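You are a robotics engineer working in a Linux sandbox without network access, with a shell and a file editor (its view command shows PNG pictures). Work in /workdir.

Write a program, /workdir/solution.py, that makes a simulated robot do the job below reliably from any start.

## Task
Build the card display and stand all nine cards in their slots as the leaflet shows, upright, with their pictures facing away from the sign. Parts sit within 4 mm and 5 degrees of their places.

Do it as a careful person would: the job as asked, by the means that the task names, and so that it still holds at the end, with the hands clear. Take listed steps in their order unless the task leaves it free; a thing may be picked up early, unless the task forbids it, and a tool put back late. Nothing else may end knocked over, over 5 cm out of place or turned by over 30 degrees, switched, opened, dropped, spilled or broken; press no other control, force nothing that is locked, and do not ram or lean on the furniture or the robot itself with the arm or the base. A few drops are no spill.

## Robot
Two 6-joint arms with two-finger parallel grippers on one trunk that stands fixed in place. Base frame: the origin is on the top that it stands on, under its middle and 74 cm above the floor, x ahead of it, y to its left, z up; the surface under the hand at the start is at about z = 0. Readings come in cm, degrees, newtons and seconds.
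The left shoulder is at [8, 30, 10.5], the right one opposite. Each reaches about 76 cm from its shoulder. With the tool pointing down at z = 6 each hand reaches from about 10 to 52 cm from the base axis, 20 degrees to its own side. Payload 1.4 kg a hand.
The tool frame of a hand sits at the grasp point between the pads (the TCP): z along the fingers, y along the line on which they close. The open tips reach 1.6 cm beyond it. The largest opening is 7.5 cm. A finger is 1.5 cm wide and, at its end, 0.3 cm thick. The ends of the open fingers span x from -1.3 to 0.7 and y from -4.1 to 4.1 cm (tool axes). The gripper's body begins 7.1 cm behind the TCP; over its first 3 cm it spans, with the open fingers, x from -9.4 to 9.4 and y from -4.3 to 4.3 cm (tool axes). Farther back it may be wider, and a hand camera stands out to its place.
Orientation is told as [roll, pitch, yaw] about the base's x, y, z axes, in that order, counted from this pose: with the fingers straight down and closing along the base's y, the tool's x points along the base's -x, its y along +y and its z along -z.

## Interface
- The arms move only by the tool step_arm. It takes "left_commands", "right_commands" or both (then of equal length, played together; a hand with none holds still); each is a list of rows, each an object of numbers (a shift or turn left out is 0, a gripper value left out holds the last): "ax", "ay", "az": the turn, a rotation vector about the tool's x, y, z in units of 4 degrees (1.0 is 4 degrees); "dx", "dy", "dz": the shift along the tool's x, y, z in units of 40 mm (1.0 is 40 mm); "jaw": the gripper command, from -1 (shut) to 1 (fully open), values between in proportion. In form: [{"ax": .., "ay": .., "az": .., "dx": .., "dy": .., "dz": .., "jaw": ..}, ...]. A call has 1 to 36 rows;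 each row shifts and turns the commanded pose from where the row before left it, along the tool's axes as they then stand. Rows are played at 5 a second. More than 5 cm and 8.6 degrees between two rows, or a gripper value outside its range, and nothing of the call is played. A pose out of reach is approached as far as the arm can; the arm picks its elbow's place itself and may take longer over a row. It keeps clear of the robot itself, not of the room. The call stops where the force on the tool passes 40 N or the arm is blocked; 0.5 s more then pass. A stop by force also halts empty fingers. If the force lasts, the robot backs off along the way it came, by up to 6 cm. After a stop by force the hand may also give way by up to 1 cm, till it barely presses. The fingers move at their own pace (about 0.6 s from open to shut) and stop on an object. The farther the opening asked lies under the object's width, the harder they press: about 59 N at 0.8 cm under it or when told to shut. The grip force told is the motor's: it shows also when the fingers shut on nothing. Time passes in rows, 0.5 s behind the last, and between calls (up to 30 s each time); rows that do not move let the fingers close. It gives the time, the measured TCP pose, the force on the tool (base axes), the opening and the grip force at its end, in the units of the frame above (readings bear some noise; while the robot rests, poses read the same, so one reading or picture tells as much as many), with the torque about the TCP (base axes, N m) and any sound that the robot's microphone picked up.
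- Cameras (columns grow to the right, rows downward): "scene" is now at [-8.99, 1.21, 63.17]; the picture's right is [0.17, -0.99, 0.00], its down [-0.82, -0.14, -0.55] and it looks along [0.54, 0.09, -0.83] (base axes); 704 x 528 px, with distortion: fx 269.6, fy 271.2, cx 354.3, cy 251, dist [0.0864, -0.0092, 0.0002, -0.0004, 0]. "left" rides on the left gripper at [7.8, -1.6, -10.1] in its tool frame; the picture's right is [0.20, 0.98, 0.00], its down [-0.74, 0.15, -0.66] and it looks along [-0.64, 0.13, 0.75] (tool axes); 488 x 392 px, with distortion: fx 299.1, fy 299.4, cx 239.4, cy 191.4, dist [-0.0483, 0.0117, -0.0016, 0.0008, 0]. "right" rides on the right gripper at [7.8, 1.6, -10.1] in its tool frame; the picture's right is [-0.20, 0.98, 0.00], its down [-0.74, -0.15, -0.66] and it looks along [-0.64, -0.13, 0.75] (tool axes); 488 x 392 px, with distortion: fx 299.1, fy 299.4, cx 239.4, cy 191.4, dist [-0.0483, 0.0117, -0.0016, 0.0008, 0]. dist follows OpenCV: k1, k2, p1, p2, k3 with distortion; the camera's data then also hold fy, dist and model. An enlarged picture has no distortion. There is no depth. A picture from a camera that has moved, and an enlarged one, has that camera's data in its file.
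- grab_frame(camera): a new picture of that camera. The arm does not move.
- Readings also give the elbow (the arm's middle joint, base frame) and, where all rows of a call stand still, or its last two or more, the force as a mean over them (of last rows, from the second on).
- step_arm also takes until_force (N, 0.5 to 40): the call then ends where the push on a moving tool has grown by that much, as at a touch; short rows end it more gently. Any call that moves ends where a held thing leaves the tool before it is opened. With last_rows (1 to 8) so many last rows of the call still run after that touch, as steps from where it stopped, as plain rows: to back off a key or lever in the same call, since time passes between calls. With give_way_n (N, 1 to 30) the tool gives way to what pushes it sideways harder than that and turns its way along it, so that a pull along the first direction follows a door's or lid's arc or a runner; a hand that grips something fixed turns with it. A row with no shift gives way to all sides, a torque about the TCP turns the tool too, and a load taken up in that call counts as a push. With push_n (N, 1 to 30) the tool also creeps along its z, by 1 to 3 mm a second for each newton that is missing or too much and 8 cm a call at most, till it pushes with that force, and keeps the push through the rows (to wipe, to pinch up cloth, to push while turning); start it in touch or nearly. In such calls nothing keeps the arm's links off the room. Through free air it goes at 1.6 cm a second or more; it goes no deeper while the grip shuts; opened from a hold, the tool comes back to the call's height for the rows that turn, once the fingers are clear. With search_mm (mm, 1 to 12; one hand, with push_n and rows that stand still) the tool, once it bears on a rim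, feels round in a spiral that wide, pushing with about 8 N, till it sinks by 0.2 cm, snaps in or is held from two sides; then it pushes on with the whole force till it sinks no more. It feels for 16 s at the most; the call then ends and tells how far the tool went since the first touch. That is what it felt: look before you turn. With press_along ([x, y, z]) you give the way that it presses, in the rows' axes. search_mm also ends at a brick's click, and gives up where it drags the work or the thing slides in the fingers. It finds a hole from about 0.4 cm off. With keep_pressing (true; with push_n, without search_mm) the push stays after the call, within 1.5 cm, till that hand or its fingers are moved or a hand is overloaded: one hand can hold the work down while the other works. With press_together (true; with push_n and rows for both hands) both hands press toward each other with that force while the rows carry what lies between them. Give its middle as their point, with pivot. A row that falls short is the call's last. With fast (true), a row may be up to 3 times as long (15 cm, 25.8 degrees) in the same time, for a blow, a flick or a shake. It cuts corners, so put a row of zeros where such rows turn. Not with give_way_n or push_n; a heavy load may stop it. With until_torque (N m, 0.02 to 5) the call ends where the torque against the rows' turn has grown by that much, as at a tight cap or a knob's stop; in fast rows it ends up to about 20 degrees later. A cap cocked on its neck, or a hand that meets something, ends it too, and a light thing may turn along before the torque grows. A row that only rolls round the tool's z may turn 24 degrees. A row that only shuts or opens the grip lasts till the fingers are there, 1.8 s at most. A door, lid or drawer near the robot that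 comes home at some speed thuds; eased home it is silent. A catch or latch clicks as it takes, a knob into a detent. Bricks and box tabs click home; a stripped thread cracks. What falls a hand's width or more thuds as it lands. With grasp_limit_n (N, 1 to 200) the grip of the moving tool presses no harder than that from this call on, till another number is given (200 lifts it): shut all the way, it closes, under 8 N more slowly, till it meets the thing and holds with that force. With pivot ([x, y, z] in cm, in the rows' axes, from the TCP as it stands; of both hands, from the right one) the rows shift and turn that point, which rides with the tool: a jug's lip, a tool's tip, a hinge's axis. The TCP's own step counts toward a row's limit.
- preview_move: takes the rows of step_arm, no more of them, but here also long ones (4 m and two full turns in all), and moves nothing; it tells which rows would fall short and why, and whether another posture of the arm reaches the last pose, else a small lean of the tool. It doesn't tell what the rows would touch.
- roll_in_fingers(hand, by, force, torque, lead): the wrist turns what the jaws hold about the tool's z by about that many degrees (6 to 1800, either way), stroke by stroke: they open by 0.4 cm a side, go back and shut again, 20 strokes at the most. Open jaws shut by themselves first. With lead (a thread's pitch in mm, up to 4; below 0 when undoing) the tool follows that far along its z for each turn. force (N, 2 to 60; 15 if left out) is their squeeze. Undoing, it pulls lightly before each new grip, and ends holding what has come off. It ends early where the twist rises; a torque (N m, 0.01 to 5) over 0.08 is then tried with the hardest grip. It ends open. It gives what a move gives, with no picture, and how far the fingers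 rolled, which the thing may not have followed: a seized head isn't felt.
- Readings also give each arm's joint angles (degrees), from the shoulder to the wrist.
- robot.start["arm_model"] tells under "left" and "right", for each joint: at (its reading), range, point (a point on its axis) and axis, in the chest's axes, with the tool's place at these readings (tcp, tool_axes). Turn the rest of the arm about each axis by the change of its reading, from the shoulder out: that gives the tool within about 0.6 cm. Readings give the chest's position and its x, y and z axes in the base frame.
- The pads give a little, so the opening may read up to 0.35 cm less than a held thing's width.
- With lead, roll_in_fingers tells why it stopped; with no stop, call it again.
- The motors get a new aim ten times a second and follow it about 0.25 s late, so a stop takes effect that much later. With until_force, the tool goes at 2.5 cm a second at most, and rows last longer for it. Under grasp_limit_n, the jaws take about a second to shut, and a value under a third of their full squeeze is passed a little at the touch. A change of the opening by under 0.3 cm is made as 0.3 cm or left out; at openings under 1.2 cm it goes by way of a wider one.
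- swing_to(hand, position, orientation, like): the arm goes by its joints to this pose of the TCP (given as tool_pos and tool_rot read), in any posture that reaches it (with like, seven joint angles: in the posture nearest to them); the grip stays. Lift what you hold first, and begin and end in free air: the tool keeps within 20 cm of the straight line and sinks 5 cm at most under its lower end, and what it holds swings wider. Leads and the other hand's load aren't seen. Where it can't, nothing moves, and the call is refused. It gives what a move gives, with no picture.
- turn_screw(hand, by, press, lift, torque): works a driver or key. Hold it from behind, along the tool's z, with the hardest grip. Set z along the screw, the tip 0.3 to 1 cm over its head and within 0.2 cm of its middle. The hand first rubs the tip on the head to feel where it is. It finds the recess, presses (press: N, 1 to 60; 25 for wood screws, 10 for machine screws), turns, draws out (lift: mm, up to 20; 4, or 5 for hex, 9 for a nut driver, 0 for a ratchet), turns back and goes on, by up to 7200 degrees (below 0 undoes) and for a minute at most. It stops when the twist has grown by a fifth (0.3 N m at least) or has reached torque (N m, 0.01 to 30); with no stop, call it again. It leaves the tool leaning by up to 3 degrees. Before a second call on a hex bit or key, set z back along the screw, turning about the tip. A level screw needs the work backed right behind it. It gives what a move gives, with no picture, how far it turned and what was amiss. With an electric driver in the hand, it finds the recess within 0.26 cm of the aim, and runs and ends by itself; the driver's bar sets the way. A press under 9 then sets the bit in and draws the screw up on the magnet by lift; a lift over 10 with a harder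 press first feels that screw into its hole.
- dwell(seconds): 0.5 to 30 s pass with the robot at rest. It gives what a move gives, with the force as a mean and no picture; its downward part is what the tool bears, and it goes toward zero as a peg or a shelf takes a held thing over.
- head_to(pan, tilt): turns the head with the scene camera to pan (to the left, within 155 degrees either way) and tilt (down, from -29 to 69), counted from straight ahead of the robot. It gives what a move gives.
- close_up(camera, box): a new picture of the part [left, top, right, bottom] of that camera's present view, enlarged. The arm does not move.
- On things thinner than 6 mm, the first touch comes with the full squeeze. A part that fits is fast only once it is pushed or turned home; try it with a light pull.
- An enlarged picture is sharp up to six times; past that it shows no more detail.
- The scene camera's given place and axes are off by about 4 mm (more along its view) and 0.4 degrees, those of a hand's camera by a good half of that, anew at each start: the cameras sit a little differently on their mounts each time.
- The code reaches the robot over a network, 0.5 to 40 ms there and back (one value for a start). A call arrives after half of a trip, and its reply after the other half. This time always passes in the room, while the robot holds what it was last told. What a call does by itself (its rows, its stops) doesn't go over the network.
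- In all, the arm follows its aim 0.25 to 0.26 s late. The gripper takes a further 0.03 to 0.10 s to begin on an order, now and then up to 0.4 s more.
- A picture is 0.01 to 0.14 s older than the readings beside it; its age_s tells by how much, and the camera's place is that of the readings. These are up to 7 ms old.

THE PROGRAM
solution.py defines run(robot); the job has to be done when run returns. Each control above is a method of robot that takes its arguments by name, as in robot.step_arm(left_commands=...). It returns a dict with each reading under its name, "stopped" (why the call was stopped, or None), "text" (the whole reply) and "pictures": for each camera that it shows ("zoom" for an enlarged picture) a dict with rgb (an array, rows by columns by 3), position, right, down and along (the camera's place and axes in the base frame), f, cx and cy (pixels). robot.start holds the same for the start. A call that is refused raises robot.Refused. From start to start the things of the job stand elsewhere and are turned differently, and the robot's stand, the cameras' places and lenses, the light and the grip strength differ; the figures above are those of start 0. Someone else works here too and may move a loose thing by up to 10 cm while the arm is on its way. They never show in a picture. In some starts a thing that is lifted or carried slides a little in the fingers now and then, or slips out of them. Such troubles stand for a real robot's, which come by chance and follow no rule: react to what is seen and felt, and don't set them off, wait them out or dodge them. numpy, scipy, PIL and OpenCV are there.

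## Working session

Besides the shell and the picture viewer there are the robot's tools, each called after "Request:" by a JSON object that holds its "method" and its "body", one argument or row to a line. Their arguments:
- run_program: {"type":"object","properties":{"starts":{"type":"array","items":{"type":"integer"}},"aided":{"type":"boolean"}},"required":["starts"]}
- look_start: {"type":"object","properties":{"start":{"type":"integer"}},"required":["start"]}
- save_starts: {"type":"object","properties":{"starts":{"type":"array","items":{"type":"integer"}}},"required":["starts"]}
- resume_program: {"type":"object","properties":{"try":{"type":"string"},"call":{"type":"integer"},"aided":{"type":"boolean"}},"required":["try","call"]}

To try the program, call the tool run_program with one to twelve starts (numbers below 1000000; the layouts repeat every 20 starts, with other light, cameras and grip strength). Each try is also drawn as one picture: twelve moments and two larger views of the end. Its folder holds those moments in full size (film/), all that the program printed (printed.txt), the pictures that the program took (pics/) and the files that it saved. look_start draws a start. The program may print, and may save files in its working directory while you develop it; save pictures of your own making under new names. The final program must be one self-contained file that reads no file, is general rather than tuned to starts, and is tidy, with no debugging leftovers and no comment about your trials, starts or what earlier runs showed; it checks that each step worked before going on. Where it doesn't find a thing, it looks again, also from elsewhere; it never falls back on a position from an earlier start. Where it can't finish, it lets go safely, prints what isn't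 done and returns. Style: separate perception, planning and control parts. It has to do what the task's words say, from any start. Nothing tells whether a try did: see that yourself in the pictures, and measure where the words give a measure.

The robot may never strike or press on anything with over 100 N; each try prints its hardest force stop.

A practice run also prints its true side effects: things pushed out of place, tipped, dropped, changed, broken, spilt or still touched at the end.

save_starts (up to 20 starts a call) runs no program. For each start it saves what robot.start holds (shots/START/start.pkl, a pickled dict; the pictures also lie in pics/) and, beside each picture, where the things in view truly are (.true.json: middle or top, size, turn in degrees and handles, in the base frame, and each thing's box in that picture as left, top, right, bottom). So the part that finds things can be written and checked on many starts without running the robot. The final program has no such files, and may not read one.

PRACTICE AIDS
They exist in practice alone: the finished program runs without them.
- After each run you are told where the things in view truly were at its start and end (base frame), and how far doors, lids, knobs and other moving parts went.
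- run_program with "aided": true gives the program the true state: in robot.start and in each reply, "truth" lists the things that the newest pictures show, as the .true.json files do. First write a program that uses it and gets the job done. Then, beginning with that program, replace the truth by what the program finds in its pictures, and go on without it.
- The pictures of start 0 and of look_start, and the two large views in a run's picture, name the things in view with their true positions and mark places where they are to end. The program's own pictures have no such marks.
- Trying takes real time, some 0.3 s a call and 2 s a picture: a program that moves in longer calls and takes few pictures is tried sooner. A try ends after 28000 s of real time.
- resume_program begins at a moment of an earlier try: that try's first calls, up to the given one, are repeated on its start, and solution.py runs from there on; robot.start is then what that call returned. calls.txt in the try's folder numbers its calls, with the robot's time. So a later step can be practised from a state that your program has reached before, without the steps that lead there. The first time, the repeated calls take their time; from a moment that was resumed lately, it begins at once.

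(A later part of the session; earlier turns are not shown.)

```bash
cd /workdir; cat src/00*.py src/10*.py src/20*.py
```

```text
"""Build the card display and stand the nine cards in it.

The program has these parts, in this order:
  geometry    rigid motions
  kit         the shapes of the parts, and the leaflet's plan
  kinematics  the arms and the room that they take
  perception  a filter that fits the shapes to the edges in the hand cameras' pictures,
              and so learns both where the parts are and how the arms' readings err
  planning    grasps, viewpoints and paths that keep clear of everything
  control     joint moves that make up for the joints' friction
  task        the steps of the leaflet, each checked before the next

Lengths are in cm. Joint angles are in degrees, other angles in radians.
"""
import itertools

import cv2
import numpy as np
from scipy import ndimage
from scipy.spatial import ConvexHull
from scipy.spatial.transform import Rotation


# ======================================================================================
# Geometry
# ======================================================================================

DEG = np.pi / 180
X, Y, Z = np.eye(3)


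def unit(v):
    return v / np.maximum(np.linalg.norm(v, axis=-1, keepdims=True), 1e-12)


def pose(position=(0, 0, 0), turn=(0, 0, 0)):
    """The 4x4 pose with this position and rotation vector; either may be a stack."""
    position, turn = np.broadcast_arrays(np.asarray(position, float), np.asarray(turn, float))
    result = np.zeros(position.shape[:-1] + (4, 4))
    rotations = Rotation.from_rotvec(turn.reshape(-1, 3).copy()).as_matrix()
    result[..., :3, :3] = rotations.reshape(turn.shape + (3,))
    result[..., :3, 3] = position
    result[..., 3, 3] = 1
    return result


def from_axes(x, y, z, position):
    columns = np.stack(np.broadcast_arrays(x, y, z, position), -1)
    result = np.zeros(columns.shape[:-2] + (4, 4))
    result[..., :3, :] = columns
    result[..., 3, 3] = 1
    return result


def inverse(p):
    return np.linalg.inv(p)


def transform(p, points):
    """Points (n, 3) moved by a pose or by each of a stack of poses."""
    return points @ np.swapaxes(p[..., :3, :3], -1, -2) + p[..., None, :3, 3]


def turn_of(p):
    return Rotation.from_matrix(p[..., :3, :3]).as_rotvec()


def yaw_of(p):
    return np.arctan2(p[1, 0], p[0, 0])


def shifted(p, shift):
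    """The pose moved along the world's axes."""
    return pose(shift) @ p


def adjoint(p):
    """Takes a twist (turn, shift) from the frame of p to the frame that p is given in."""
    result = np.zeros((6, 6))
    result[:3, :3] = result[3:, 3:] = p[:3, :3]
    result[3:, :3] = np.cross(p[:3, 3], p[:3, :3].T).T
    return result


def line(a, b, count):
    return np.linspace(np.asarray(a, float), np.asarray(b, float), count)


# ======================================================================================
# The kit
# ======================================================================================
# Every part's frame is at the middle of its underside, x across the display, y towards its
# back, z up. Pictures and lettering face -y.

COLOURS = {"wood": (215, 175, 120), "cream": (205, 198, 180), "sign": (165, 45, 45), "mat": (70, 110, 70),
           "tray": (200, 195, 185), "paper": (205, 198, 185), "ink": (125, 60, 55),
           "red": (150, 30, 35), "blue": (50, 75, 140), "yellow": (190, 155, 45),
           "green": (35, 100, 55), "pink": (205, 130, 140), "purple": (80, 45, 110), "orange": (200, 100, 30),
           "teal": (30, 110, 110), "black": (30, 28, 28)}
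PAINTS = list(COLOURS)


def frame_points(half):
    """Points along the edges of a box."""
    grid = np.array(list(itertools.product(*(np.linspace(-h, h, 2 + int(h / 0.9)) for h in half))))
    return grid[np.isclose(np.abs(grid), half).sum(1) >= 2]


class Shape:
    """Boxes that hide and obstruct, edges to fit to pictures, coloured spots to search for, and grips."""

    def __init__(self, paint, symmetry=1, weight=0.0, middle=(0, 0, 0)):
        self.paint, self.weight, self.middle, self.margin = paint, weight, np.array(middle, float), 0.0
        self.grips, self.widths = np.zeros((0, 4, 4)), np.zeros(0)
        self.turns = pose(turn=np.outer(np.arange(symmetry) * 2 * np.pi / symmetry, Z))
        self.boxes, self.halves, self.edges, self.tubes, self.spots = [], [], [], [], []

    def block(self, low, high, frame=np.eye(4)):
        self.boxes.append(frame @ pose(np.add(low, high) / 2))
        self.halves.append(np.subtract(high, low) / 2)

    def holds(self, points, closing, thickness):
        """Tool poses that pinch the part at these points, leaning every way in its plane."""
        leans = np.arange(0, 360, 6)[:, None] * DEG
        first = Z if abs(closing[2]) < 0.5 else Y
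        z = np.sin(leans) * np.cross(closing, first) - np.cos(leans) * first
        flips = (1, -1) if len(self.turns) <= 2 else (1,)
        grips = np.concatenate([from_axes(np.cross(flip * closing, z), flip * closing, z, point)
                                for point in np.array(points, float) for flip in flips])
        self.grips = np.concatenate([self.grips, grips])
        self.widths = np.r_[self.widths, np.full(len(grips), thickness)]

    def edge(self, a, b, face, other_face, paint=None, hole=False, weight=1.0):
        self.edges.append(np.r_[a, b, face, other_face, PAINTS.index(paint or self.paint), hole, weight])

    def prism(self, outline, depth, paint=None):
        """The edges of an outline, anticlockwise about depth, that is drawn out along depth."""
        outline, depth = np.array(outline, float), np.array(depth, float)
        along = unit(np.roll(outline, -1, 0) - outline)
        axis = unit(depth)
        faces = np.cross(along, axis)
        for k, (a, b) in enumerate(zip(outline, np.roll(outline, -1, 0))):
            for offset, cap in ((0, -axis), (depth, axis)):
                self.edge(a + offset, b + offset, cap, faces[k], paint)
            if np.cross(along[k - 1], along[k]) @ axis > 0.05:
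                self.edge(a, a + depth, faces[k - 1], faces[k], paint)

    def cuboid(self, low, high, paint=None):
        (x0, y0, z0), (x1, y1, z1) = low, high
        self.block(low, high)
        self.prism([(x0, y0, z0), (x1, y0, z0), (x1, y1, z0), (x0, y1, z0)], (0, 0, z1 - z0), paint)

    def dish(self, low, high, rim):
        (x0, y0), (x1, y1) = low, high
        self.block((x0, y0, 0), (x1, y1, TRAY_FLOOR))
        for a, b in (((x0, y0), (x0 + 0.4, y1)), ((x1 - 0.4, y0), (x1, y1)),
                     ((x0, y0), (x1, y0 + 0.4)), ((x0, y1 - 0.4), (x1, y1))):
            self.block((*a, 0), (*b, rim))

    def hole(self, x, y, z, length, width):
        corners = np.array([(-1, -1), (1, -1), (1, 1), (-1, 1)]) * (length / 2, width / 2) + (x, y)
        for a, b in zip(corners, np.roll(corners, -1, 0)):
            self.edge((*a, z), (*b, z), Z, np.cross(Z, unit(np.r_[b - a, 0])), hole=True)

    def drawing(self, outline, face, paint):
        """An outline on a face, with this paint on its left as it is seen."""
        for a, b in zip(outline, np.roll(outline, -1, 0)):
            self.edge(0.96 * a + 0.04 * b, 0.04 * a + 0.96 * b, face, np.cross(unit(b - a), face), paint, hole=2)

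    def cylinder(self, x, y, bottom, top, radius, rim=True):
        self.block((x - radius * 0.85, y - radius * 0.85, bottom), (x + radius * 0.85, y + radius * 0.85, top))
        self.tubes.append((x, y, bottom, top, radius, radius))
        if rim:
            self.ring(x, y, top, radius, Z)

    def ring(self, x, y, z, radius, face):
        angles = np.linspace(0, 2 * np.pi, 17)
        spokes = np.c_[np.cos(angles), np.sin(angles), 0 * angles] * radius * 1.013
        for a, b in zip(spokes, spokes[1:]):
            self.edge(a + (x, y, z), b + (x, y, z), face, unit(a + b), weight=0.5)

    def patch(self, a, b, count, paint=None, weight=1.0):
        """Spots that have this paint or, with a weight below zero, any other."""
        self.spots += [np.r_[p, PAINTS.index(paint or self.paint), weight] for p in line(a, b, count)]

    def surround(self, x, y, z, weight):
        corners = [(-x, -y, z), (x, -y, z), (x, y, z), (-x, y, z), (-x, -y, z)]
        for a, b in zip(corners, corners[1:]):
            self.patch(a, b, 6, weight=-weight)

    def done(self):
        self.boxes, self.halves = np.array(self.boxes), np.array(self.halves)
        self.skin = np.concatenate([transform(box, frame_points(half)) for box, half in zip(self.boxes, self.halves)])
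        self.skin = self.skin[np.unique(np.floor(self.skin / 1.3), axis=0, return_index=True)[1]]
        self.edges = np.array(self.edges).reshape(-1, 15)
        self.spots = np.array(self.spots).reshape(-1, 5)
        return self


BASE_TOP, SLOT_FLOOR, SLOT_X, SLOT_Y = 2.0, 0.5, 12.0, -1.72
SOCKET_X, SOCKET_Y, SOCKET_TOP, SOCKET_FLOOR = 8.5, 7.6, 5.0, 2.0
STEP_RUN, STEP_TOPS, TAB_HEIGHT, TAB_TIP = 4.5, (3.3, 6.3, 9.3), 1.5, 0.6
SHELF_HEIGHT, CARD_PITCH, CARD_DEPTH = 1.6, 7.3, 1.2
POST_LENGTH, POST_TIP, SIGN_DEPTH = 20.0, 1.0, 2.5
CARD_WIDTH, CARD_THICKNESS, CARD_HEIGHT = 6.4, 0.24, 8.5
TRAY_FLOOR = 0.5


def base_shape():
    shape = Shape("wood")
    shape.cuboid((-14, -10, 0), (14, 10, BASE_TOP))
    for side in (-1, 1):
        shape.hole(side * SLOT_X, SLOT_Y, BASE_TOP, 0.96, 13.56)
        shape.cylinder(side * SOCKET_X, SOCKET_Y, BASE_TOP, SOCKET_TOP, 1.2)
    for y in (-9, -3, 3, 9):
        shape.patch((-13, y, BASE_TOP), (13, y, BASE_TOP), 8)
    shape.surround(16.5, 12.5, BASE_TOP, 0.8)
    return shape.done()


def side_shape():
    shape = Shape("wood", 1, 0.55, (0, 1.4, 3.9))
    outline = [(6.55, 0), (6.75, 0.2), (6.75, STEP_TOPS[2])]
    for step in (2, 1, 0):
        y, z = (step - 1) * STEP_RUN, STEP_TOPS[step]
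        shape.block((-0.45, y - STEP_RUN / 2, 0), (0.45, y + STEP_RUN / 2, z))
        shape.block((-0.45, y - 0.7, z), (0.45, y + 0.7, z + TAB_HEIGHT))
        shape.block((-0.25, y - 0.45, z + TAB_HEIGHT), (0.25, y + 0.45, z + TAB_HEIGHT + TAB_TIP))
        outline += [(y + 0.7, z), (y + 0.7, z + TAB_HEIGHT), (y - 0.7, z + TAB_HEIGHT), (y - 0.7, z),
                    (y - STEP_RUN / 2, z), (y - STEP_RUN / 2, STEP_TOPS[step - 1] if step else 0.2)]
        shape.patch((0, y - 1.5, z), (0, y + 1.5, z), 3)
    shape.prism([(-0.45, y, z) for y, z in outline + [(-6.55, 0)]], (0.9, 0, 0))
    lengths = np.array([edge[3:6] - edge[:3] for edge in shape.edges])
    under_tip = np.array([np.isclose(edge[2], np.add(STEP_TOPS, TAB_HEIGHT)).any() for edge in shape.edges])
    for edge, faint in zip(shape.edges, under_tip & (lengths[:, 2] == 0)):
        edge[14] = 0.0 if faint else 1.0
    shape.holds([(0, y, z) for y, z in ((-5.5, 2.6), (-3.5, 2.6), (-1, 5.3), (1, 5.3), (3.5, 5), (5.5, 5), (3.5, 8.3),
                                        (5.5, 8.3), (0, 1.2), (5.5, 1.2))], X, 0.9)
    return shape.done()


def shelf_shape():
    shape = Shape("cream", 2, 0.9, (0, 0, 0.8))
    shape.cuboid((-13.5, -1.8, 0), (13.5, 1.8, SHELF_HEIGHT))
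    for x in (-SLOT_X, SLOT_X):
        shape.hole(x, 0, SHELF_HEIGHT, 1.05, 1.55)
    for x in (-CARD_PITCH, 0, CARD_PITCH):
        shape.hole(x, 0, SHELF_HEIGHT, 6.6, 0.55)
    for y in (-1.2, 1.2):
        shape.patch((-13, y, SHELF_HEIGHT), (13, y, SHELF_HEIGHT), 12)
    shape.holds(list(itertools.product((-12.5, -10, -7, -3.5, 0), [0], (0.8, 1.5, 1.9))), Y, 3.6)
    return shape.done()


def post_shape():
    shape = Shape("wood", 24, 0.14, (0, 0, 10))
    shape.cylinder(0, 0, 0, POST_LENGTH - POST_TIP, 0.6, rim=False)
    shape.block((-0.4, -0.4, POST_LENGTH - POST_TIP), (0.4, 0.4, POST_LENGTH))
    shape.tubes.append((0, 0, POST_LENGTH - POST_TIP, POST_LENGTH, 0.6, 0.3))
    shape.ring(0, 0, POST_LENGTH, 0.3, Z)
    shape.patch((0, 0, 4), (0, 0, 19), 8)
    shape.holds([(0, 0, z) for z in (3, 6, 9, 12, 15, 17.5)], Y, 1.2)
    return shape.done()


def sign_shape():
    shape = Shape("sign", 1, 1.2, (0, 0, 2.25))
    shape.cuboid((-10.5, -1.1, 0), (10.5, 1.1, 4.5))
    for y in (-0.6, 0.6):
        shape.patch((-10, y, 4.5), (10, y, 4.5), 12)
    shape.holds(list(itertools.product((-9, -6, -3, 0, 3, 6, 9), [0], (2.2, 3.7))), Y, 2.2)
    return shape.done()


def card_shape(paint):
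    shape = Shape(paint, 1, 0.09, (0, 0, CARD_HEIGHT / 2))
    x, y = CARD_WIDTH / 2, CARD_THICKNESS / 2
    shape.cuboid((-x, -y, 0), (x, y, CARD_HEIGHT))
    shape.drawing(np.array([(-2.32, -y, 2.6), (-2.32, -y, 7.6), (2.32, -y, 7.6), (2.32, -y, 2.6)]), -Y, paint)
    shape.patch((-2.8, 0, 8.1), (2.8, 0, 8.1), 5)
    for side in (-2.8, 2.8):
        shape.patch((side, 0, 5), (side, 0, 7), 2)
    shape.holds(list(itertools.product((-2.4, -1.2, 0, 1.2, 2.4), [0], (7.3, 8.3)))
                + list(itertools.product((-2.4, 2.4), [0], (1, 3.5, 5.7))), Y, CARD_THICKNESS)
    return shape.done()


# Where the white tray's holders are.
CARD_HOLDERS = [(0, y) for y in (-5.4, 0, 5.4, 10.8)] + [(-8.82, y) for y in (-8.1, -2.7, 2.7, 8.1, 13.5)]
PACKED_CARDS = ["pink", "red", "teal", "yellow", "green", "purple", "blue", "orange", "black"]
SIDE_HOLDERS = [(6.6, -3.5), (10.6, -3.5)]
POST_HOLDERS = [(6.14, 14.3), (10.36, 9.71)]
CARD_HOLDER_FLOOR, HOLDER_TOP, POST_HOLDER_TOP = 0.7, 1.75, 3.45

# Where the parts lie on the green tray.
SHELF_PLACES, SIGN_PLACE = (-6.6, 0, 6.6), -12.6

# The leaflet: the rows from the front, each from the left as seen from the front.
LEAFLET = [["red", "blue", "yellow"], ["green", "pink", "purple"], ["orange", "teal", "black"]]


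def white_tray_shape():
    shape = Shape("tray")
    shape.dish((-13.4, -12.8), (13.6, 18.1), 1.5)
    for x, y in CARD_HOLDERS:
        shape.cuboid((x - 3.7, y - 0.75, TRAY_FLOOR), (x + 3.7, y + 0.75, HOLDER_TOP), "wood")
    for x, y in SIDE_HOLDERS:
        shape.block((x - 1.0, y - 5.0, TRAY_FLOOR), (x + 1.0, y + 5.0, HOLDER_TOP))
    for x, y in POST_HOLDERS:
        shape.block((x - 1.1, y - 1.1, TRAY_FLOOR), (x + 1.1, y + 1.1, POST_HOLDER_TOP))
    return shape.done()


def green_tray_shape():
    shape = Shape("mat")
    shape.dish((-15.4, -16.1), (15.4, 10.6), 1.2)
    for y in (-15, -9.9, -3.3, 3.3, 9.4):
        shape.patch((-14, y, TRAY_FLOOR), (14, y, TRAY_FLOOR), 8)
    return shape.done()


def leaflet_shape():
    """The leaflet is only in the way; it is known by the red signs and wooden bases drawn on it."""
    shape = Shape("paper")
    lean = pose(turn=-30 * DEG * X)
    shape.block((-21, 0, 0), (21, 0.1, 29.7), lean)
    shape.block((-21, 1, 0), (21, 20, 0.2))
    shape.block((-6, 10, 0), (6, 17, 14))
    shape.margin = 0.7
    shape.prism(transform(lean, np.array([(-21, 0, 0), (-21, 0, 29.7), (21, 0, 29.7), (21, 0, 0)])), 0.1 * lean[:3, 1])
    for paint, x, z, half in (("ink", -14.4, 9.1, 2.2), ("ink", 5.7, 10.15, 2.2), ("ink", 15.2, 8.7, 3.0),
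                              ("wood", -15.3, 18.4, 3.0), ("wood", 5, 3.7, 2.5), ("wood", 15.2, 3.5, 3.5)):
        for rise, weight in ((0, 1.0), (3.0 if z > 5 else -2.6, -0.8)):
            shape.patch(*transform(lean, np.array([(x - half, 0, z + rise), (x + half, 0, z + rise)])), 4, paint, weight)
    for paint, outline in (("ink", [(-17.1, 8.75), (-11.8, 8.35), (-11.7, 9.55), (-17.0, 9.95)]),
                           ("ink", [(2.85, 9.75), (8.5, 9.3), (8.6, 10.65), (2.9, 11.1)]),
                           ("wood", [(10.65, 3.2), (19.7, 3.2), (19.7, 9.45), (10.65, 9.45)])):
        shape.drawing(transform(lean, np.array([(x, 0, z) for x, z in outline])), -lean[:3, 1], paint)
    return shape.done()


class Place:
    """Where a part belongs on the base, how deep it goes in, and at which points it meets which other places' parts."""

    def __init__(self, name, kind, position, depth, ends, supports=(None, None)):
        self.name, self.kind, self.local, self.depth = name, kind, pose(position), depth
        self.ends, self.supports = np.array([np.negative(ends), ends], float), supports
        self.part = None


def leaflet_steps():
    """The places of the leaflet's steps, in its order."""
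    sides = [Place(f"{name} side", "side", (sign * SLOT_X, SLOT_Y, SLOT_FLOOR), BASE_TOP - SLOT_FLOOR, 6.5 * Y)
             for name, sign in (("left", -1), ("right", 1))]
    shelves = [Place(f"{name} shelf", "shelf", (0, SLOT_Y + (row - 1) * STEP_RUN, SLOT_FLOOR + STEP_TOPS[row]),
                     TAB_HEIGHT + TAB_TIP, SLOT_X * X, sides) for row, name in enumerate(("front", "middle", "back"))]
    posts = [Place(f"{name} post", "post", (sign * SOCKET_X, SOCKET_Y, SOCKET_FLOOR), SOCKET_TOP - SOCKET_FLOOR, 0 * X)
             for name, sign in (("left", -1), ("right", 1))]
    header = [Place("sign", "sign", (0, SOCKET_Y, SOCKET_FLOOR + POST_LENGTH - SIGN_DEPTH), SIGN_DEPTH, SOCKET_X * X, posts)]
    rows = [[Place(f"{paint} card", f"{paint} card", shelf.local[:3, 3] + ((column - 1) * CARD_PITCH, 0, SHELF_HEIGHT - CARD_DEPTH),
                   CARD_DEPTH, CARD_WIDTH / 2 * X, (shelf, shelf)) for column, paint in enumerate(paints)]
            for shelf, paints in zip(shelves, LEAFLET)]
    return [sides] + [[shelf] for shelf in shelves] + [posts, header] + rows
```

```bash
cd /workdir; cat src/30*.py src/60*.py src/70*.py
```

```text
# ======================================================================================
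# Kinematics
# ======================================================================================

TOOL_DOWN = np.diag([-1.0, 1.0, -1.0])
MOVING_JOINTS = [0, 1, 3, 4, 5, 6]
SQUARE = np.array([0.0, 0.0, 90.0, 0.0, 90.0, 0.0])   # upper arm upright, tool level
ELBOW_BACK = -32.0                                    # the elbow stays about over its mount
SWEEP = (-40.0, 105.0)                                # the arms turn only over the table in front
OPEN = 7.5


def read_pose(position, angles):
    result = pose(position)
    result[:3, :3] = Rotation.from_euler("xyz", angles, degrees=True).as_matrix() @ TOOL_DOWN
    return result


def pose_angles(p):
    return Rotation.from_matrix(p[:3, :3] @ TOOL_DOWN).as_euler("xyz", degrees=True)


class Chain:
    """An arm as its motors see it. All methods take stacks."""

    def __init__(self, start, hand):
        model, chest = start["arm_model"][hand], np.array(start["chest position"])
        at = np.array(model["at"])[MOVING_JOINTS]
        self.low, self.high = np.array(model["range"])[MOVING_JOINTS].T
        self.low[1] = ELBOW_BACK
        self.low[0], self.high[0] = sorted(np.multiply(SWEEP, -1 if hand == "left" else 1))
        moved, points, axes = np.eye(4), [], []
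        for point, axis, change in zip(np.array(model["point"])[MOVING_JOINTS] + chest,
                                       unit(np.array(model["axis"])[MOVING_JOINTS]), SQUARE - at):
            points.append(transform(moved, point[None])[0])
            axes.append(moved[:3, :3] @ axis)
            moved = moved @ pose(point) @ pose(turn=axis * change * DEG) @ pose(-point)
        tcp = transform(moved, (model["tcp"] + chest)[None])[0]
        wrist = np.array([points[4][0], points[4][1], points[5][2]])
        self.signs = np.sign([axes[0][2], axes[1][1], axes[2][1], axes[3][1], axes[4][2], axes[5][0]])
        self.foot = np.array([points[0][0], points[0][1], points[1][2]])
        self.shoulder = points[1][0] - points[0][0]
        self.upper_arm = points[2][2] - points[1][2]
        ahead, _, up = points[3] - points[2]
        self.forearm, self.forearm_rise = np.hypot(ahead, up), np.arctan2(up, ahead)
        self.wrist_link = wrist[0] - points[3][0]
        self.tool_ahead, self.tool_below = tcp[0] - wrist[0], wrist[2] - tcp[2]

    def links(self, joints):
        """Frames of the shoulder, elbow, wrist and tool, and the joints' points and axes."""
        a = np.moveaxis((np.asarray(joints, float) - SQUARE) * self.signs * DEG, -1, 0)[..., None]
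        out, side = np.cos(a[0]) * X + np.sin(a[0]) * Y, np.cos(a[0]) * Y - np.sin(a[0]) * X
        pitches = np.cumsum(a[1:4], 0)
        ahead, up = np.cos(pitches) * out - np.sin(pitches) * Z, np.sin(pitches) * out + np.cos(pitches) * Z
        shoulder = self.foot + self.shoulder * out
        elbow = shoulder + self.upper_arm * up[0]
        pitch = elbow + self.forearm * (np.cos(self.forearm_rise) * ahead[1] + np.sin(self.forearm_rise) * up[1])
        wrist = pitch + self.wrist_link * ahead[2]
        z = np.cos(a[4]) * ahead[2] + np.sin(a[4]) * side
        x = -np.cos(a[5]) * up[2] - np.sin(a[5]) * np.cross(z, up[2])
        frames = [from_axes(ahead[k], side, up[k], origin) for k, origin in enumerate((shoulder, elbow, pitch))]
        frames.append(from_axes(x, np.cross(z, x), z, wrist + self.tool_ahead * z + self.tool_below * x))
        points = np.stack(np.broadcast_arrays(self.foot, shoulder, elbow, pitch, wrist, wrist), -2)
        axes = np.stack(np.broadcast_arrays(Z, side, side, side, up[2], z), -2) * self.signs[:, None]
        return frames, points, axes

    def tool(self, joints):
        return self.links(joints)[0][-1]

    def solve(self, tool):
        """Joint angles for a tool pose, elbow up; NaN where it is out of reach."""
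        x, z = tool[..., :3, 0], tool[..., :3, 2]
        wrist = tool[..., :3, 3] - self.tool_ahead * z - self.tool_below * x - self.foot
        out = unit(wrist * [1, 1, 0])
        side = np.cross(Z, out)
        sideways = np.sum(z * side, -1)
        ahead = unit(z - sideways[..., None] * side)
        up = np.cross(ahead, side)
        pitch = np.arctan2(-ahead[..., 2], np.sum(ahead * out, -1))
        roll = np.arctan2(-np.sum(x * np.cross(z, up), -1), -np.sum(x * up, -1))
        reach = wrist - self.wrist_link * ahead
        r, h = np.sum(reach * out, -1) - self.shoulder, reach[..., 2]
        cosine = (r * r + h * h - self.upper_arm ** 2 - self.forearm ** 2) / (2 * self.upper_arm * self.forearm)
        bend = np.arccos(np.where(np.abs(cosine) < 1, cosine, np.nan))
        lean = np.arctan2(r, h) - np.arctan2(self.forearm * np.sin(bend), self.upper_arm + self.forearm * cosine)
        elbow = bend + self.forearm_rise - np.pi / 2
        angles = [np.arctan2(out[..., 1], out[..., 0]), lean, elbow, pitch - lean - elbow,
                  np.arcsin(np.clip(sideways, -1, 1)), roll]
        return np.stack(angles, -1) / DEG * self.signs + SQUARE

    def slack(self, joints):
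        """Degrees left to the nearest joint limit, or to a stretched elbow."""
        stretched = SQUARE[2] - 90 + self.forearm_rise / DEG + 10
        room = np.minimum(joints - self.low, self.high - joints).min(-1)
        return np.nan_to_num(np.minimum(room, joints[..., 2] - stretched), nan=-90)

    def rates(self, joints):
        """The tool's (turn, shift) in the world for one degree of each joint."""
        frames, points, axes = self.links(joints)
        return np.vstack([axes.T, np.cross(axes, frames[-1][:3, 3] - points).T]) * DEG


def balls(a, b, count, radius):
    return np.c_[line(a, b, count), np.full(count, radius)]


FINGER_TIP, FINGER_ROOT = 1.6, -6.6
FINGER_OUTLINE = [(FINGER_TIP, 0.7, -0.7), (0.0, 0.8, -1.8), (-2.0, 0.9, -3.5), (-4.0, 1.0, -5.6),
                  (-5.4, 1.1, -7.8), (FINGER_ROOT, 1.2, -9.4)]       # z, and x of both edges


def finger_thickness(z):
    return np.interp(z, [FINGER_ROOT, FINGER_TIP], [2.4, 0.3])


def finger_balls(opening):
    rows = []
    heights, fronts, backs = np.array(FINGER_OUTLINE[::-1]).T
    for z in (1.4, 0.7, 0.0, -0.9, -1.9, -3.0, -4.3, -5.8):
        radius = finger_thickness(z) / 2 + 0.05
        front, back = np.interp(z, heights, fronts) - radius, np.interp(z, heights, backs) + radius
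        for y in (-opening / 2 - radius, opening / 2 + radius):
            rows.append(balls((front, y, z), (back, y, z), 2 + int((front - back) / 1.9), radius))
    for y in (-opening / 2 - 0.9, opening / 2 + 0.9):
        rows.append(balls((-8.8, y, -7.4), (-7.0, y, -7.6), 2, 1.1))
    return np.vstack(rows)


def link_balls(camera_side):
    """Balls that cover the upper arm, the forearm, the wrist and the gripper's body."""
    camera = (8.8, 1.9 * camera_side, -11.2)
    gripper = [balls((0.2, y, -8.1), (-8.5, y, -8.1), 6, 1.2) for y in (-3.2, 0, 3.2)]
    gripper += [balls((-4.4, 0, -11.5), (-4.4, 0, -18), 3, 3.3), balls((-8.3, 0, -10.6), (-8.3, 0, -10.6), 1, 2.0),
                balls((0, 0.5 * camera_side, -12.5), camera, 5, 0.8), balls(camera, camera, 1, 1.8)]
    return [balls((0, 0, 5), (0, 0, 26.4), 6, 4.2),
            np.vstack([balls((0, 0, 0), (1, 0, 4), 2, 5.0), balls((6, 0, 6), (24.5, 0, 6), 6, 3.9)]),
            np.vstack([balls((0, 0, 0), (2, 0, 3), 2, 4.3), balls((7, 0, 5.5), (7, 0, 7.5), 2, 4.2)]),
            np.vstack(gripper)]



# ======================================================================================
# Control
# ======================================================================================

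JOINT_LAG = np.array([0.155, 0.5, 0.33, 0.22, 0.235, 0.21])    # how far friction holds each joint back
ROW_SHIFT, ROW_TURN, MOST_ROWS = 4.0, 4 * DEG, 36


class Driver:
    """Sends the arms through postures, and keeps the world's model up with the readings."""

    def __init__(self, robot, world):
        self.robot, self.world = robot, world
        self.commands = {arm: arm.joints for arm in world.arms.values()}
        self.reply = robot.start

    def note(self, reply):
        self.reply = reply
        for hand, arm in self.world.arms.items():
            arm.moved_to(arm.chain.solve(read_pose(reply[hand + "_tool_pos"], reply[hand + "_tool_rot"])))
            arm.opening = reply[hand + "_width"]
        return reply

    def picture(self, arm, box=None):
        if box is None:
            picture = self.robot.grab_frame(camera=arm.hand)["pictures"][arm.hand]
        else:
            picture = self.robot.close_up(camera=arm.hand, box=box)["pictures"]["zoom"]
        arm.joints = arm.chain.solve(camera_pose(picture) @ inverse(arm.given_camera))
        return picture

    def play(self, arm, postures, opening=None, **options):
        """One row for each posture. Tells why the robot stopped, if it did."""
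        for first in range(0, len(postures), MOST_ROWS):
            some = np.vstack([self.commands[arm], postures[first:first + MOST_ROWS]])
            tools = arm.chain.tool(some)
            steps = inverse(tools[:-1]) @ tools[1:]
            rows = [dict(zip(("dx", "dy", "dz", "ax", "ay", "az"), map(float, row)))
                    for row in np.c_[steps[:, :3, 3] / ROW_SHIFT, turn_of(steps) / ROW_TURN]]
            if opening is not None:
                rows[0]["jaw"] = float(np.clip(2 * opening / OPEN - 1, -1, 1))
            reply = self.note(self.robot.step_arm(**{arm.hand + "_commands": rows}, **options))
            self.commands[arm] = arm.joints if reply["stopped"] else some[-1]
            if reply["stopped"]:
                return reply["stopped"]
        return None

    def anchor(self, arm):
        """In free air: name the pose outright, so that the rows that follow start from a known command."""
        tool = arm.chain.tool(arm.joints)
        self.commands[arm] = arm.joints
        self.note(self.robot.swing_to(hand=arm.hand, position=tool[:3, 3].tolist(),
                                      orientation=pose_angles(tool).tolist()))

    def follow(self, arm, way, speed=1.0):
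        """Along straight joint moves, slowing down at each corner."""
        postures, start = [], self.commands[arm]
        for corner in way:
            tools = arm.chain.tool(line(start, corner, 21))
            steps = inverse(tools[:-1]) @ tools[1:]
            pace = max(np.linalg.norm(steps[:, :3, 3], axis=1).max() / 3.0,
                       np.linalg.norm(turn_of(steps), axis=1).max() / (5.3 * DEG))
            share = np.linspace(0, 1, 2 + int(20 * pace / speed))[1:, None]
            postures += list(start + (corner - start) * share * share * (3 - 2 * share))
            start = corner
        return self.play(arm, postures + [start])

    def set_fingers(self, arm, opening, **options):
        return self.play(arm, [self.commands[arm]], opening, **options)


# ======================================================================================
# The task
# ======================================================================================

class Trouble(Exception):
    """A step did not work."""


RAISED = np.array([0.0, -15.0, 80.0, 40.0, 90.0, 0.0])       # well above everything on the table
TALLEST = 27.0
SCAN_POINTS = sorted(itertools.product((45, 65, 25), (-12, -42, 18)), key=lambda p: abs(p[0] - 45) + abs(p[1] + 12))


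class Bench:
    """The things on the table, and the looking that keeps them known."""

    def __init__(self, robot):
        self.world = world = World(robot.start)
        self.driver = Driver(robot, world)
        self.left, self.right = world.arms["left"], world.arms["right"]
        self.random = np.random.default_rng(0)
        self.base, self.white_tray, self.green_tray, self.leaflet = self.roots = [
            world.add(name, None, np.eye(4), np.zeros(6), shape)
            for name, shape in (("base", base_shape()), ("white tray", white_tray_shape()),
                                ("green tray", green_tray_shape()), ("leaflet", leaflet_shape()))]
        for root in self.roots:
            root.known = False
        held, lying = spread(0.5, 0.4, 0.04, 0.02), spread(0.05, 0.5, 0.15, 0.02)
        self.sides = [world.add("side", self.white_tray, pose((*place, TRAY_FLOOR)), held, side_shape())
                      for place in SIDE_HOLDERS]
        self.posts = [world.add("post", self.white_tray, pose((*place, TRAY_FLOOR)), held, post_shape())
                      for place in POST_HOLDERS]
        self.cards = [world.add(paint + " card", self.white_tray, pose((*place, CARD_HOLDER_FLOOR)), held, card_shape(paint))
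                      for place, paint in zip(CARD_HOLDERS, PACKED_CARDS)]
        self.shelves = [world.add("shelf", self.green_tray, pose((0, y, TRAY_FLOOR)), lying, shelf_shape())
                        for y in SHELF_PLACES]
        self.sign = world.add("sign", self.green_tray, pose((0, SIGN_PLACE, TRAY_FLOOR)), lying, sign_shape())

    def other(self, arm):
        return self.left if arm is self.right else self.right

    def load(self, arm):
        """Points on what the arm carries, in its tool's frame."""
        carried = [transform(thing.local, thing.shape.skin) for thing in self.world.things() if thing.parent is arm.tool]
        return np.vstack(carried) if carried else None

    def go(self, arm, posture, speed=1.0):
        way = Router(Room(self.world, arm), arm.opening, self.load(arm)).route(arm.joints, posture)
        if way is None:
            raise Trouble(f"the {arm.hand} arm finds no way")
        stopped = self.driver.follow(arm, way[1:], speed)
        if stopped:
            raise Trouble(f"the {arm.hand} arm was stopped: {stopped}")

    def look(self, arm, box=None):
        """Take a picture, and fit all that is known to it."""
        view = View(self.world, arm, self.driver.picture(arm, box))
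        fits = {root: fit_view(self.world, view, self.world.family(root)) for root in self.roots[:3] if root.known}
        return view, fits

    def look_from_above(self, arm, point):
        options = viewpoints(Room(self.world, arm), np.r_[point, 2.0], (32, 55), self.random, 40, TALLEST)
        if not len(options):
            return None
        back = unit((arm.true_tool(options) @ arm.camera.local)[:, :3, 3] - np.r_[point, 2.0])
        self.go(arm, options[np.argmax(back[:, 2] - 0.002 * np.linalg.norm((options - arm.joints) * LEVERS, axis=1)
                                       + self.random.uniform(0, 0.15, len(options)))])
        return self.look(arm)[0]

    def survey(self):
        """Raise the arms, then find the base, the trays and the leaflet from high above."""
        for arm in self.world.arms.values():
            self.driver.follow(arm, [(RAISED + arm.joints) / 2 - (0, 0, 0, 0, 0, 0), RAISED])
            self.driver.anchor(arm)
        for arm in (self.right, self.left, self.right):
            for point in SCAN_POINTS:
                view = self.look_from_above(arm, point)
                for root in self.roots:
                    if view and not root.known and (root is self.base or self.base.known):
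                        locate(self.world, view, root)
                if all(root.known for root in self.roots):
                    return
            self.go(arm, RAISED)
        raise Trouble("not found: " + ", ".join(root.name for root in self.roots if not root.known))

    def look_for(self, arm, point, matter, distances, things=None, ceiling=0.0, room=None):
        """Go where a picture tells most about what matters."""
        options = viewpoints(room or Room(self.world, arm), point, distances, self.random, 14, ceiling)
        gains = [gain_of_view(self.world, arm, option, things or self.world.things(), matter)
                 - 0.002 * np.linalg.norm((option - arm.joints) * LEVERS) for option in options]
        if gains:
            self.go(arm, options[np.argmax(gains)])
        return bool(gains)

    def calibrate(self, arm, points):
        """Learn the errors of the arm's readings from pictures out of many postures."""
        every = np.eye(len(self.world.covariance))
        matter = np.vstack([every[arm.zeros.unknowns] / 0.05, every[arm.mount.unknowns] / spread(0.03, 0.03, 0.03, 0.03)[:, None],
                            every[arm.camera.unknowns] / spread(0.03, 0.03, 0.02, 0.02)[:, None]])
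        for count, point in enumerate(points):
            if self.look_for(arm, point, matter, (18, 50), ceiling=(TALLEST, 22, 14, 8)[min(count, 3)]):
                self.look(arm)
```

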